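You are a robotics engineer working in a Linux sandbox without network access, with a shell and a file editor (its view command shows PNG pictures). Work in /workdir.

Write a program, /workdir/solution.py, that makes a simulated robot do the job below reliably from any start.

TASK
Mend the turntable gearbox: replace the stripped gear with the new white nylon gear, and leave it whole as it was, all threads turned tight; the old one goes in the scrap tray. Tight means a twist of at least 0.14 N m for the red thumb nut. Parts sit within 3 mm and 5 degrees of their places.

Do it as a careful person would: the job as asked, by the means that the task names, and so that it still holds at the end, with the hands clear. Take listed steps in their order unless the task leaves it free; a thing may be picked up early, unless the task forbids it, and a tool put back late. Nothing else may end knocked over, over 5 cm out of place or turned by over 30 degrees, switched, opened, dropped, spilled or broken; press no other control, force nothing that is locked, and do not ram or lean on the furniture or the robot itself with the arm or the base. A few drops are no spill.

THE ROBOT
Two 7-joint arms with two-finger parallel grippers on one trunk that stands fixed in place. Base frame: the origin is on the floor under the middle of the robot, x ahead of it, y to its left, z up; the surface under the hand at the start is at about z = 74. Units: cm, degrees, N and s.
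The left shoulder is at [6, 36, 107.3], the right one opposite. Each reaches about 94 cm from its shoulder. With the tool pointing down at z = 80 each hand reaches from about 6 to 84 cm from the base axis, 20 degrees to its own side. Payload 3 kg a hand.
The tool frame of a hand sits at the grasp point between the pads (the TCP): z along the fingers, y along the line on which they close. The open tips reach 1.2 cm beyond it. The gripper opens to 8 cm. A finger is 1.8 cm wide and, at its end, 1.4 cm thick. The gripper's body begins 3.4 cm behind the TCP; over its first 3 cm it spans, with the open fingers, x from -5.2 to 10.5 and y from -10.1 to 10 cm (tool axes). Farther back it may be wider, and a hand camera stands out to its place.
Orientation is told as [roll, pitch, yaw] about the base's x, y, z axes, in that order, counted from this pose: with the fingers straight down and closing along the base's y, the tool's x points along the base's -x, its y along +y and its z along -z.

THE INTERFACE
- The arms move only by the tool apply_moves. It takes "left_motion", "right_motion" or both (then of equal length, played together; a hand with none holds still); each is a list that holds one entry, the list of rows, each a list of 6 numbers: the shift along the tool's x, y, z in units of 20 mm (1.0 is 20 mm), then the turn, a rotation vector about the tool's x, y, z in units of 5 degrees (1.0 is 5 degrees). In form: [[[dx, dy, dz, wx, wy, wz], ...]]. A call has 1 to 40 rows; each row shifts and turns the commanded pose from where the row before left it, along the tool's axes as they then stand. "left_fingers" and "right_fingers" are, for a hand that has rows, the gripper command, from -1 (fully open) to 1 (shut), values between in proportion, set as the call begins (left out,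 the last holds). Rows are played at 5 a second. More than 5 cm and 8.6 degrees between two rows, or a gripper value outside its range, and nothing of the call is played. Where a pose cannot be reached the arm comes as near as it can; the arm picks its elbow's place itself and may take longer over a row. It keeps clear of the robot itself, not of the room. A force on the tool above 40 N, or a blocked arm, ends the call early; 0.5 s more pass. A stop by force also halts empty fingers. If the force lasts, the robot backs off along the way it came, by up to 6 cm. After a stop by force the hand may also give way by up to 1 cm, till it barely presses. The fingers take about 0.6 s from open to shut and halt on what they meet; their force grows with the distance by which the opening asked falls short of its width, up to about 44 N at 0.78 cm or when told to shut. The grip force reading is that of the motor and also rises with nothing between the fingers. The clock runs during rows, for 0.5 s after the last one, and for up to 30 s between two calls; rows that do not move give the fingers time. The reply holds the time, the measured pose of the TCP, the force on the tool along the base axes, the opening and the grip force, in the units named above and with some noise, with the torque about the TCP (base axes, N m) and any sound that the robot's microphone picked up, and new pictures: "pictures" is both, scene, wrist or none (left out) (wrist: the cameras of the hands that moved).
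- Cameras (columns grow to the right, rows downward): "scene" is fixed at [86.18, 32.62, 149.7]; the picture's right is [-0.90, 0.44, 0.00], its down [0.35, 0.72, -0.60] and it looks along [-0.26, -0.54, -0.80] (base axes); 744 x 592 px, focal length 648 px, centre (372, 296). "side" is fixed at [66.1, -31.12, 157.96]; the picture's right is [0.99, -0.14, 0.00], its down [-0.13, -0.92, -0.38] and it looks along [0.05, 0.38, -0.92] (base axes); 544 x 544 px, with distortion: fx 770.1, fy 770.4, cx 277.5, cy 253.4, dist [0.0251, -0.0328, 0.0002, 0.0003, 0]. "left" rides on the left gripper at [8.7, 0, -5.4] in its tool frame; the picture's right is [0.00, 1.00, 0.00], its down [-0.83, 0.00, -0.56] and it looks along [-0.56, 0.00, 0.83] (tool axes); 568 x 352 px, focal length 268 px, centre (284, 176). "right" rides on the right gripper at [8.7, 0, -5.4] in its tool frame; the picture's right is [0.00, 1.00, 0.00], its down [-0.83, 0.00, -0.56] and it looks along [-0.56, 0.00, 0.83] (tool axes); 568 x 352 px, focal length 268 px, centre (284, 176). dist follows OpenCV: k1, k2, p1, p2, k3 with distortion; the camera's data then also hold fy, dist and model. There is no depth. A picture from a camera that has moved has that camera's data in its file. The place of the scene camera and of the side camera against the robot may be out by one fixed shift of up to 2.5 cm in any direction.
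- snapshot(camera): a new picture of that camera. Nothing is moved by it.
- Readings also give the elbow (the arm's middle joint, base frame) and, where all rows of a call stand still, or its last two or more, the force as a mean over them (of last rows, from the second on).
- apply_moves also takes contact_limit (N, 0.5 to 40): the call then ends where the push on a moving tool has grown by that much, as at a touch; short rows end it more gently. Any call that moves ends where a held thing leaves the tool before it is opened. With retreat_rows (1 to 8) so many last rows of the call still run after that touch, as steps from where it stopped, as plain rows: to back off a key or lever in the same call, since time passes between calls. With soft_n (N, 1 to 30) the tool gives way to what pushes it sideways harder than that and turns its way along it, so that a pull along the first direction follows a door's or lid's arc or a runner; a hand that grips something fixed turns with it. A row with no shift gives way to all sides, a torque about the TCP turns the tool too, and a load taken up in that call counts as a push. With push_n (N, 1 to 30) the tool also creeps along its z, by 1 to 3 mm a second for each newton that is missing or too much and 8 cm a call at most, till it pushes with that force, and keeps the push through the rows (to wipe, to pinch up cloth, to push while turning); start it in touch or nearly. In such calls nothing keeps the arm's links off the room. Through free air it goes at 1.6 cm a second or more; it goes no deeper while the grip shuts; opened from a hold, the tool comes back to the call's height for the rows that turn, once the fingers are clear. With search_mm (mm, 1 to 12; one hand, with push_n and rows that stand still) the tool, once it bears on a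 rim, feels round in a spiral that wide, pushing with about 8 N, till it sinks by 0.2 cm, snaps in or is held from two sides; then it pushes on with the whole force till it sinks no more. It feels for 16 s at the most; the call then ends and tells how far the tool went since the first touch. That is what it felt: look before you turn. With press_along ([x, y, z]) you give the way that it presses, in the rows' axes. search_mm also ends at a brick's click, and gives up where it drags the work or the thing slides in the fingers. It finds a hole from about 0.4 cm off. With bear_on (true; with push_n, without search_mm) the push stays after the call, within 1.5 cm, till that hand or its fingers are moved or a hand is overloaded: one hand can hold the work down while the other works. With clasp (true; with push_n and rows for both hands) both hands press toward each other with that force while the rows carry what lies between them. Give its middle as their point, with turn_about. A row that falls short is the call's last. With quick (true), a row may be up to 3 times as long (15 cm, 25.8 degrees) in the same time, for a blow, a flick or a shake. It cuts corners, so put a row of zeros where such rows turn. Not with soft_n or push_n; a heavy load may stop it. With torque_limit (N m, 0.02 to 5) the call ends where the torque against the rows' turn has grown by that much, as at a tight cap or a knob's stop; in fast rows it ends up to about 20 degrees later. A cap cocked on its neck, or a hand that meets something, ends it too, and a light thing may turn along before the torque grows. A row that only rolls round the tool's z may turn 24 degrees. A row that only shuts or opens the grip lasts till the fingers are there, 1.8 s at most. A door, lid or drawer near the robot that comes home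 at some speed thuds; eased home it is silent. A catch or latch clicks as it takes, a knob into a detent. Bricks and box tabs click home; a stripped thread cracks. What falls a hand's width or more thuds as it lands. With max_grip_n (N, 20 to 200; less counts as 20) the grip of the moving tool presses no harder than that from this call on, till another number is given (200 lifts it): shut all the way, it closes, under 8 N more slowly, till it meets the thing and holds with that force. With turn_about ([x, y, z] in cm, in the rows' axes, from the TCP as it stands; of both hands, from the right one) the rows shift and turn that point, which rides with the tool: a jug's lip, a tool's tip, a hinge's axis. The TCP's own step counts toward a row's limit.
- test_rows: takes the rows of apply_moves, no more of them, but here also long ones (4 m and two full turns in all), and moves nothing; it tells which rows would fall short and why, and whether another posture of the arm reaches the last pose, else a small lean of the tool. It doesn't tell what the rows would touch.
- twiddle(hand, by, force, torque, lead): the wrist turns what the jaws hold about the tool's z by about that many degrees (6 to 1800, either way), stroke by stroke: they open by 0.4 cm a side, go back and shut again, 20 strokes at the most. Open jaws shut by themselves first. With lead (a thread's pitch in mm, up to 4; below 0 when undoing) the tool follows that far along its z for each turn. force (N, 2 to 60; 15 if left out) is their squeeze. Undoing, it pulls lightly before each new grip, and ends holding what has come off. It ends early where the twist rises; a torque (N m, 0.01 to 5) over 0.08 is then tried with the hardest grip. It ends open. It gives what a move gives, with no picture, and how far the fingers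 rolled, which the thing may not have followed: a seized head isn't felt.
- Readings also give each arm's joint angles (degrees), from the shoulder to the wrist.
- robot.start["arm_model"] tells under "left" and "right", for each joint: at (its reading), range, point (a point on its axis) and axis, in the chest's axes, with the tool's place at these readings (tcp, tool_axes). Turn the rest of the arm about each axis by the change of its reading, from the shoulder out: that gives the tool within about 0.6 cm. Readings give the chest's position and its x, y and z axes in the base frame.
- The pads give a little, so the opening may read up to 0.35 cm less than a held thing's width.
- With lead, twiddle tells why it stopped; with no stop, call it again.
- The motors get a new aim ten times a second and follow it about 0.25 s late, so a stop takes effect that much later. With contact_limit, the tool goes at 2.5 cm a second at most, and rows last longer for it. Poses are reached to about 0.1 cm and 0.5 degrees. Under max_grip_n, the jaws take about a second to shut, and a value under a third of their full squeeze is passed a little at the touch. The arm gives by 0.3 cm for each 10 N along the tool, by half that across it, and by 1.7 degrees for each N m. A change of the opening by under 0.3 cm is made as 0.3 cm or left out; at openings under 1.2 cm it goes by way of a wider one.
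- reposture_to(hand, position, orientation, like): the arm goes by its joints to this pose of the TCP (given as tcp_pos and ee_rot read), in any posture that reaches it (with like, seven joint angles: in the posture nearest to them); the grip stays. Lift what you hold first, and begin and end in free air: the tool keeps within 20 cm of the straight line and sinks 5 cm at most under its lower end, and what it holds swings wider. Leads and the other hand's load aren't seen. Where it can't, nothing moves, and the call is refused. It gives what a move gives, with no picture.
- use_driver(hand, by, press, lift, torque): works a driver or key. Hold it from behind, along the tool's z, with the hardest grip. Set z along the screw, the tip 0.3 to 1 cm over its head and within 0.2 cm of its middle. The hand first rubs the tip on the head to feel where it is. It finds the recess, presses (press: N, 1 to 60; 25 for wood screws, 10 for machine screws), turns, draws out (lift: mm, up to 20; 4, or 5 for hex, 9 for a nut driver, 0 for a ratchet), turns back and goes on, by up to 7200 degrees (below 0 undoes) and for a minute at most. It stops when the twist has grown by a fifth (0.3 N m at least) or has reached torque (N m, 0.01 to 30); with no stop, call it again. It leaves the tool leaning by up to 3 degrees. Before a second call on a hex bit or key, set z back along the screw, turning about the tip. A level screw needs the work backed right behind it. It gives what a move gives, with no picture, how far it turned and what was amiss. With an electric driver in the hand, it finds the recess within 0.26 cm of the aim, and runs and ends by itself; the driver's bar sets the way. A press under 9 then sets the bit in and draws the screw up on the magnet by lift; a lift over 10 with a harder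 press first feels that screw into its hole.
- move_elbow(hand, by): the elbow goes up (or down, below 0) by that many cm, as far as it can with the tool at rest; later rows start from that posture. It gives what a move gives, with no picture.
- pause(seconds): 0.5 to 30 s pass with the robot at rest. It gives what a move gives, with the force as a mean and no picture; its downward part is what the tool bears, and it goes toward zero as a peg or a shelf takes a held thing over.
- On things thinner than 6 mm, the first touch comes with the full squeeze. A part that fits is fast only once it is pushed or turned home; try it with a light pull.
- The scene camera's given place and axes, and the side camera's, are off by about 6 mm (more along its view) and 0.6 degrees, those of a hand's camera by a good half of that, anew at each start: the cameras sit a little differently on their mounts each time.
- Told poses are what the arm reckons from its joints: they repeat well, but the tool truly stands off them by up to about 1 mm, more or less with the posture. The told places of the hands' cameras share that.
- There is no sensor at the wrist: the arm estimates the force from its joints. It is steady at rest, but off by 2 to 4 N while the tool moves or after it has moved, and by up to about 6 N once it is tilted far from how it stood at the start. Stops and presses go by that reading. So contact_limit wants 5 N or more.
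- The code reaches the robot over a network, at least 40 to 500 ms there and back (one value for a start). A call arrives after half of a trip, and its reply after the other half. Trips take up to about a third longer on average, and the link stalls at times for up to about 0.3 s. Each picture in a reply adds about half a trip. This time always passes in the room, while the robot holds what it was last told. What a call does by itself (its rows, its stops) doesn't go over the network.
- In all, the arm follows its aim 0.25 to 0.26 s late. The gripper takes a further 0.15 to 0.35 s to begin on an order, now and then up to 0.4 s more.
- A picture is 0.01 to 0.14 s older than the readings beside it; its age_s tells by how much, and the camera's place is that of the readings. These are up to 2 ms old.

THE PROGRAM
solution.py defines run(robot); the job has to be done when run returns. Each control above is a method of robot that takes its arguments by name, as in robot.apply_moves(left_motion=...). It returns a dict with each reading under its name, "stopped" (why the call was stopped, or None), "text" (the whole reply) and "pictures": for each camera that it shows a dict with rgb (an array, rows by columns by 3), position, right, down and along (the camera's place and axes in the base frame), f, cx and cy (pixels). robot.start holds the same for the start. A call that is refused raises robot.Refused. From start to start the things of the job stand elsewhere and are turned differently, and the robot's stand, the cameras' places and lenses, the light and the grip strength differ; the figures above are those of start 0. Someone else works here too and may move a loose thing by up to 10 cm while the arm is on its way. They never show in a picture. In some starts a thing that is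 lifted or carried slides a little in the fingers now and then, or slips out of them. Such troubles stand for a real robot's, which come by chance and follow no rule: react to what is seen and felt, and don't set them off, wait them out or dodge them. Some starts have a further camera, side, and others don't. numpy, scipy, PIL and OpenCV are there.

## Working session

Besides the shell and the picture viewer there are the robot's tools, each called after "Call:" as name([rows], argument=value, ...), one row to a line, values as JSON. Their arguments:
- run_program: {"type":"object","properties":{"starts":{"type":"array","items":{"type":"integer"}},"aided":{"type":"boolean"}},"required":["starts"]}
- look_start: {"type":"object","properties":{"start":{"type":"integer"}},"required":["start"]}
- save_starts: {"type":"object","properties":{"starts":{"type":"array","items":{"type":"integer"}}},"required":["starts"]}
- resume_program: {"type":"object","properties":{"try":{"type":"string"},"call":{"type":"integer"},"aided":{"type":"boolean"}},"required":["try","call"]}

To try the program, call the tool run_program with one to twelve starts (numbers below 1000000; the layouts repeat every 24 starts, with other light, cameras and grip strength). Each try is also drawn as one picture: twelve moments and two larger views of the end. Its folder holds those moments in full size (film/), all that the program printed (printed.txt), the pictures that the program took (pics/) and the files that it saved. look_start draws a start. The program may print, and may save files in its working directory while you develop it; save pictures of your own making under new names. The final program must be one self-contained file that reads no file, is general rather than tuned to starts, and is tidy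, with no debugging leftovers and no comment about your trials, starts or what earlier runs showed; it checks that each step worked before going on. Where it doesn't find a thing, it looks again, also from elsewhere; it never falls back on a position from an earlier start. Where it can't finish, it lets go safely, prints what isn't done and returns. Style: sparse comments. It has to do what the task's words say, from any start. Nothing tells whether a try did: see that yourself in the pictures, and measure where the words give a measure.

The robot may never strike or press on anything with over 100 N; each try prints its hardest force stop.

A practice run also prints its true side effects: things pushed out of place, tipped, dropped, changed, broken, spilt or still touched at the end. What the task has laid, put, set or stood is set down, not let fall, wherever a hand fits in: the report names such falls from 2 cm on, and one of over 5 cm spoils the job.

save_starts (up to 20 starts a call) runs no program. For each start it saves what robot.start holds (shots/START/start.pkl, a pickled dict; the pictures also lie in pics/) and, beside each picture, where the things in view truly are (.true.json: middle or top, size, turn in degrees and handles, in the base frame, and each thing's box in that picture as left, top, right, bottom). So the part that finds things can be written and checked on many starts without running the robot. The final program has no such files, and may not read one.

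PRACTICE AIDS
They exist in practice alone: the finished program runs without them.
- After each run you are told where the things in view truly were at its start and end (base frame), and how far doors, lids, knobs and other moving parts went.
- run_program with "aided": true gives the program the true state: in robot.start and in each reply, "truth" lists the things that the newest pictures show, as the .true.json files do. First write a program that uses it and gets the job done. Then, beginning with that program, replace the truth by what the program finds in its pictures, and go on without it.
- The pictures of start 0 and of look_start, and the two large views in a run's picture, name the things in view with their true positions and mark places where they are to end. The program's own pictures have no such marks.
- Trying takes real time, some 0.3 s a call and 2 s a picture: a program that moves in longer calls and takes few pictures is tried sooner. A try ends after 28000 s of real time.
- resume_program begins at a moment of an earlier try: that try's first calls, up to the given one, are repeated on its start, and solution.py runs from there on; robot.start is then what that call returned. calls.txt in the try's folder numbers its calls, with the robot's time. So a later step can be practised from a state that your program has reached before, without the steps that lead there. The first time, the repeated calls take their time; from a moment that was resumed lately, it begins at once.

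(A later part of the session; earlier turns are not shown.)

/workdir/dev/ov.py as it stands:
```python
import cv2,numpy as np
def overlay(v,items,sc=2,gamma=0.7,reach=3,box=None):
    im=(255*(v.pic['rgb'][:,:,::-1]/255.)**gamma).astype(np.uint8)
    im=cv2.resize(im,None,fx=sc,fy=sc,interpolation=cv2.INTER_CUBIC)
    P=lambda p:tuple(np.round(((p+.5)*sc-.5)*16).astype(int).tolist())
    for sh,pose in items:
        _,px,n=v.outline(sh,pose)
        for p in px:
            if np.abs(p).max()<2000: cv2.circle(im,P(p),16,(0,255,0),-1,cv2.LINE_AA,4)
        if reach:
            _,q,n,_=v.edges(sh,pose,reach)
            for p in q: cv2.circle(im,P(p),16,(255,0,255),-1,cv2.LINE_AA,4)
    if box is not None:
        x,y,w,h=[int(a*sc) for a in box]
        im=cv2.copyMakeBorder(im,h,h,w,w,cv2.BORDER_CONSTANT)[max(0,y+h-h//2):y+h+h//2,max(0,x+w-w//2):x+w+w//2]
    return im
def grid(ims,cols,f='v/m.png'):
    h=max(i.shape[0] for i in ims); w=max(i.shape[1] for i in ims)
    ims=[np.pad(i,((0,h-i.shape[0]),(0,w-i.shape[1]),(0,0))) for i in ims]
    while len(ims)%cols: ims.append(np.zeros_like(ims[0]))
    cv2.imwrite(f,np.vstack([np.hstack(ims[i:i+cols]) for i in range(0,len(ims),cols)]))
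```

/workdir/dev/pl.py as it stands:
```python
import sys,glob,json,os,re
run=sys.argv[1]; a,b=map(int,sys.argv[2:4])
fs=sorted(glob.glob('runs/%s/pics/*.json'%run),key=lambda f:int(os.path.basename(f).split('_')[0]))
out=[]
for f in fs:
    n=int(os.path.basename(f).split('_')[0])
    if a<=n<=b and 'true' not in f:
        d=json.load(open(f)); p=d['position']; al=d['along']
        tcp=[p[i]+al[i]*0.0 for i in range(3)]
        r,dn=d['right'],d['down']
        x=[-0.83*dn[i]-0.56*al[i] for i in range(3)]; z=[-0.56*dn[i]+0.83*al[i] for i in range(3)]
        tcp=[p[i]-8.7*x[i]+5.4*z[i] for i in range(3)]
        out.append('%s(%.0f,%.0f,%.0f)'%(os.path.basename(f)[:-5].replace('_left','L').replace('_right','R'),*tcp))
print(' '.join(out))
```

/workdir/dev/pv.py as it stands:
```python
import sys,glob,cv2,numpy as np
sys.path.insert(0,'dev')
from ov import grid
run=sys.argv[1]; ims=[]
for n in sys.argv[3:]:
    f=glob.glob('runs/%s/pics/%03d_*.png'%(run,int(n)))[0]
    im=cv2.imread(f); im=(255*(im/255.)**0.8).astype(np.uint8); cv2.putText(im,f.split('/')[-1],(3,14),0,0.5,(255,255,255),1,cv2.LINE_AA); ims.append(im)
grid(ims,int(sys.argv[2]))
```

View /workdir/runs/049_start111/film.png

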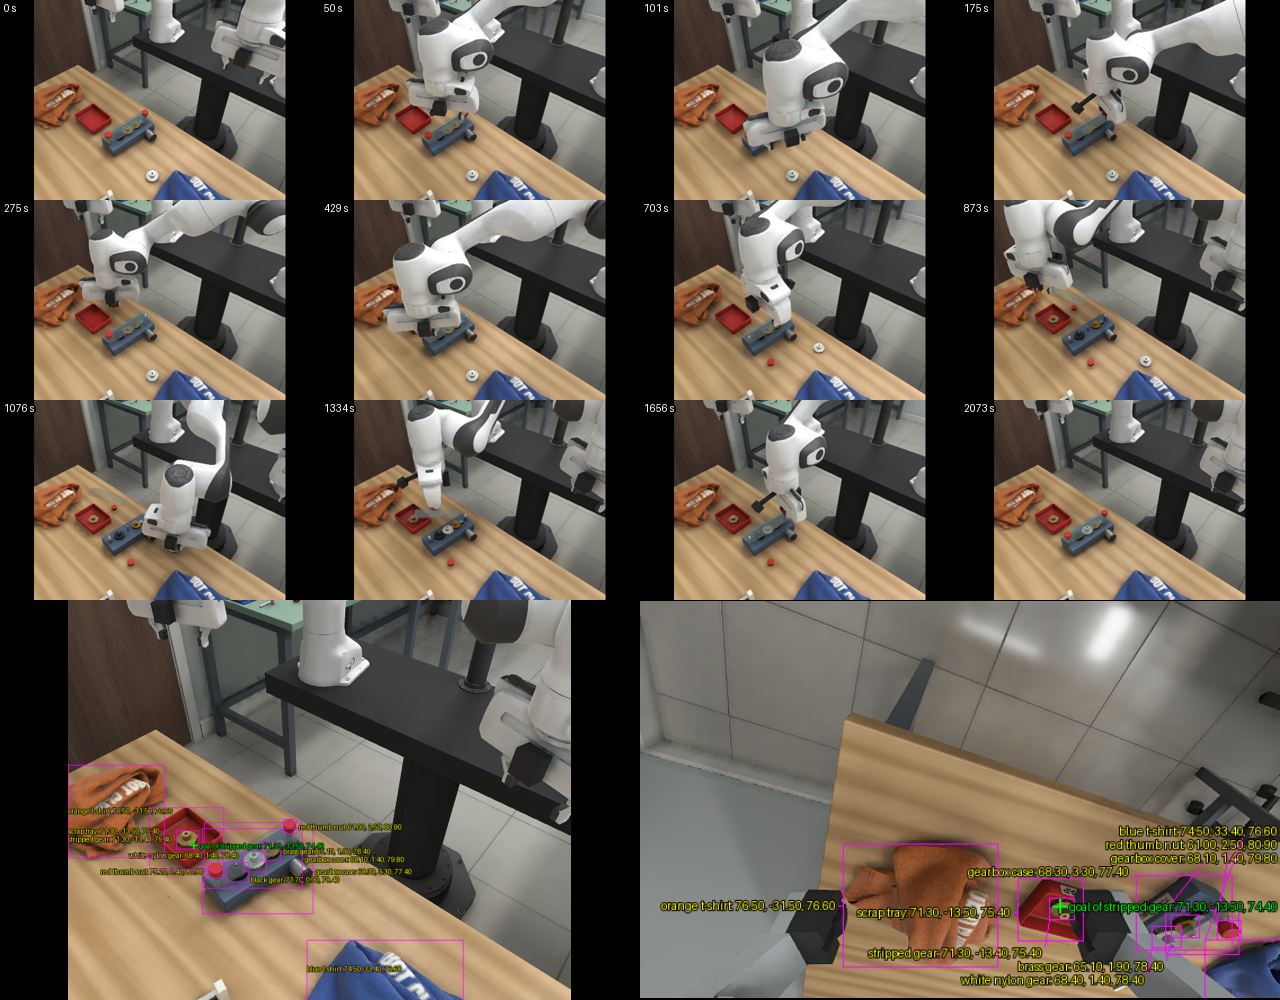

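```bash
cd /workdir; python dev/pv.py 049_start111 3 627 642 655 666 682 694 710 733 758 775 789 800
```

```text
(no output)
```

View /workdir/v/m.png

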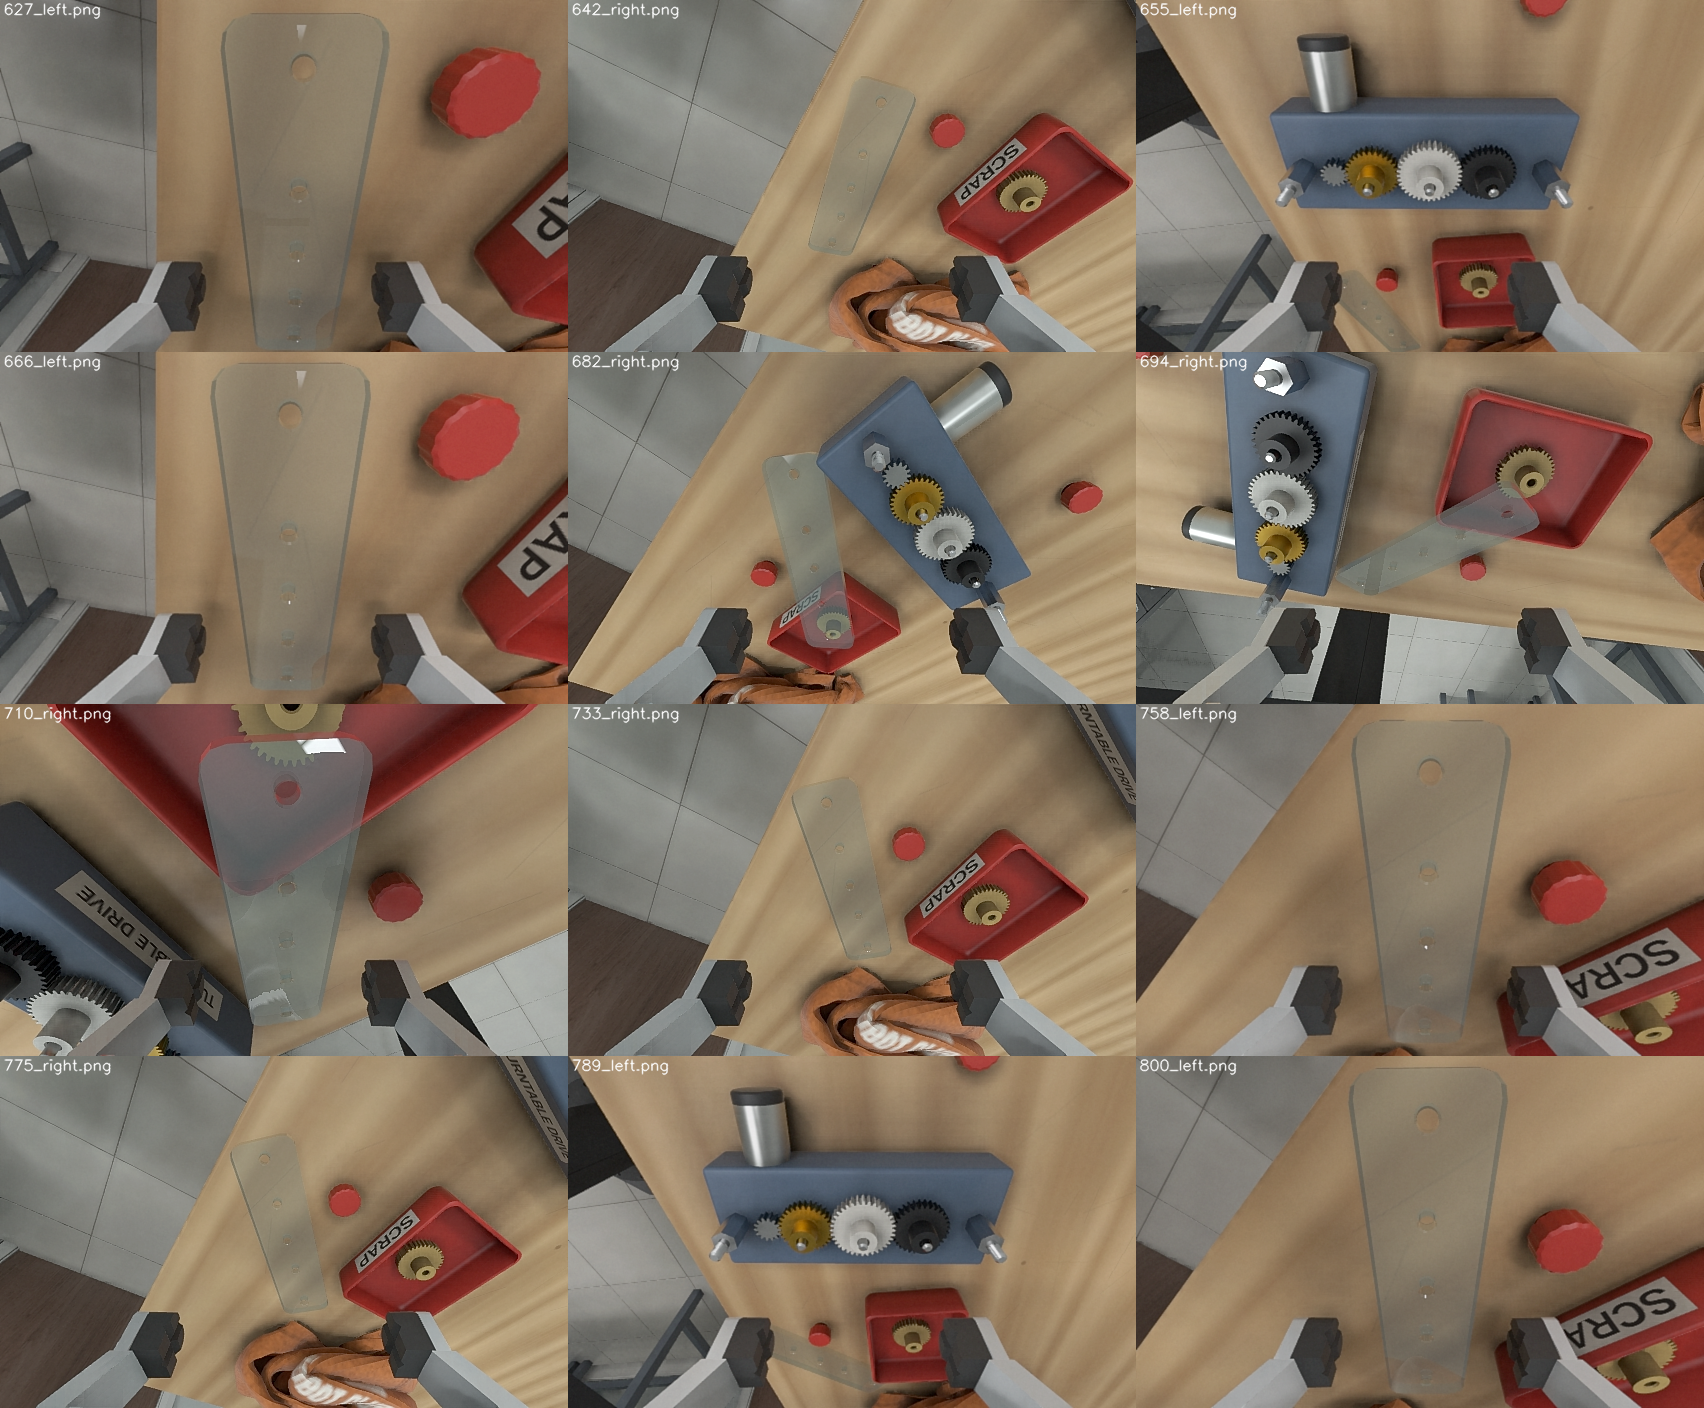

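```bash
cd /workdir; python dev/pv.py 049_start111 3 280 295 311 324 340 368 396 411 487 500 516 542
```

```text
(no output)
```

View /workdir/v/m.png

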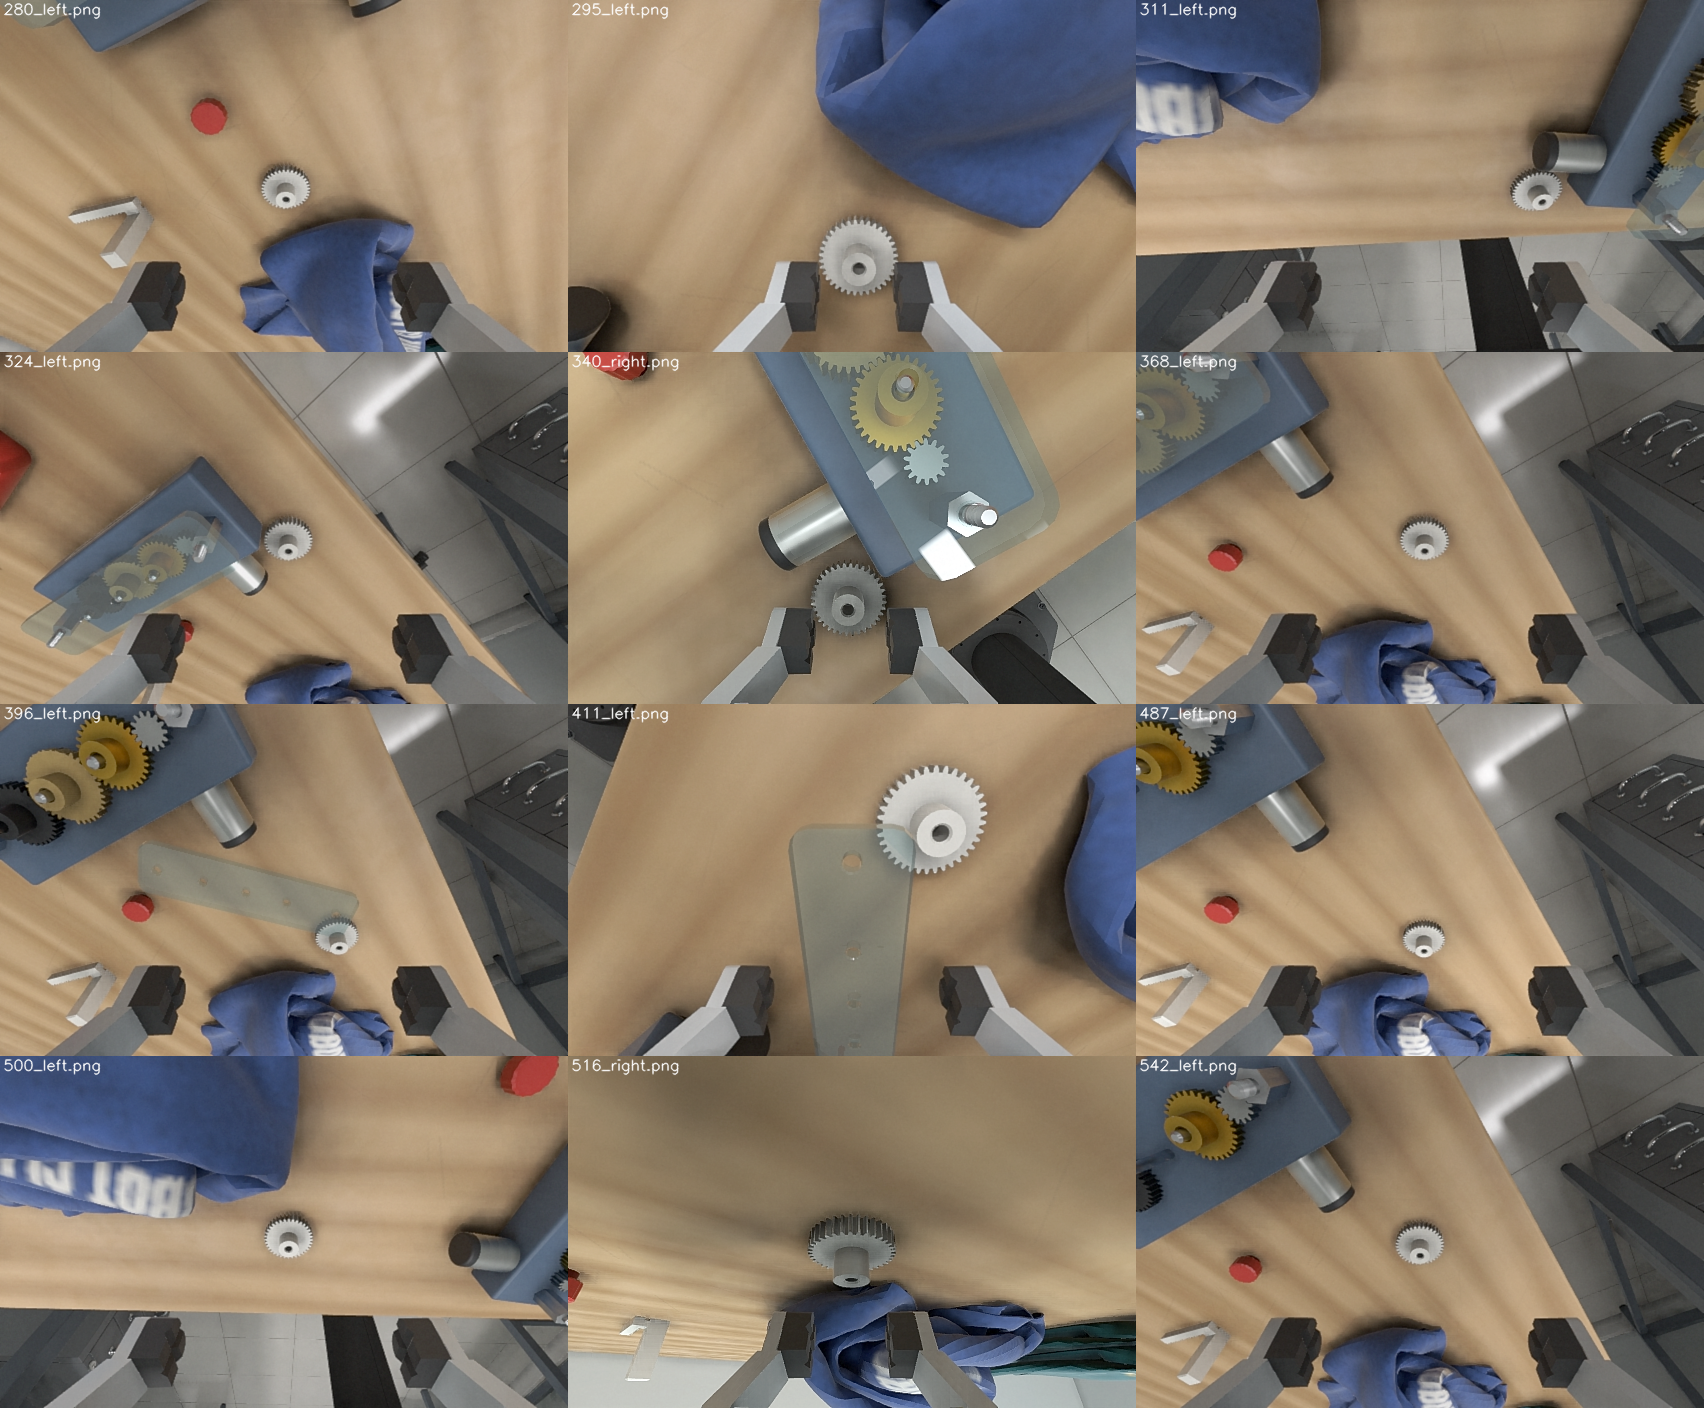

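```bash
cd /workdir; for s in 102 103 104 105 106 107 108 109 110 112 113; do echo "== $s $(tail -1 runs/049_start$s/calls.txt)"; python dev/pl.py 049_start$s 0 2000 | tr ' ' '\n' | awk -F'[(,)]' '$4<=80' | tr '\n' ' '; echo; done
```

```text
== 102 653 1316.9 s apply_moves
294L(80,23,78) 453R(68,-1,78) 526L(64,-6,78) 635L(69,-7,78) 
== 103 663 1251.5 s apply_moves
334L(76,4,79) 446R(63,9,78) 517R(63,-20,78) 621R(80,-19,78) 
== 104 715 1605.4 s apply_moves
341L(76,16,79) 455R(61,17,78) 532L(73,9,78) 571L(78,3,78) 670R(61,-7,78) 
== 105 595 1202.3 s apply_moves
285L(78,14,79) 399R(63,11,78) 472R(72,-13,78) 580R(78,-10,78) 
== 106 735 1447.9 s apply_moves
340L(81,8,79) 458R(64,13,78) 513L(66,18,78) 555L(77,6,77) 598R(68,8,78) 698R(65,-16,78) 
== 107 677 1354.8 s apply_moves
344L(79,5,79) 462R(67,9,78) 536R(71,-18,78) 640R(78,-14,78) 
== 108 742 1353.4 s apply_moves
332L(74,19,78) 451R(63,-7,78) 520R(64,-7,78) 597L(64,15,78) 705L(64,21,78) 
== 109 665 1257.2 s apply_moves
290L(79,22,78) 413R(70,-0,78) 453R(63,0,78) 525L(66,-5,78) 629L(65,-10,78) 
== 110 617 1407.2 s apply_moves
297L(78,15,78) 420R(64,14,78) 499L(68,10,78) 604R(63,-15,78) 
== 112 676 1423.4 s apply_moves
340L(79,19,79) 458R(58,11,78) 537R(65,11,78) 639R(62,16,78) 
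== 113 628 1204.6 s apply_moves
284L(74,14,79) 411R(61,15,78) 490R(64,10,78) 590R(80,-15,78) 
```

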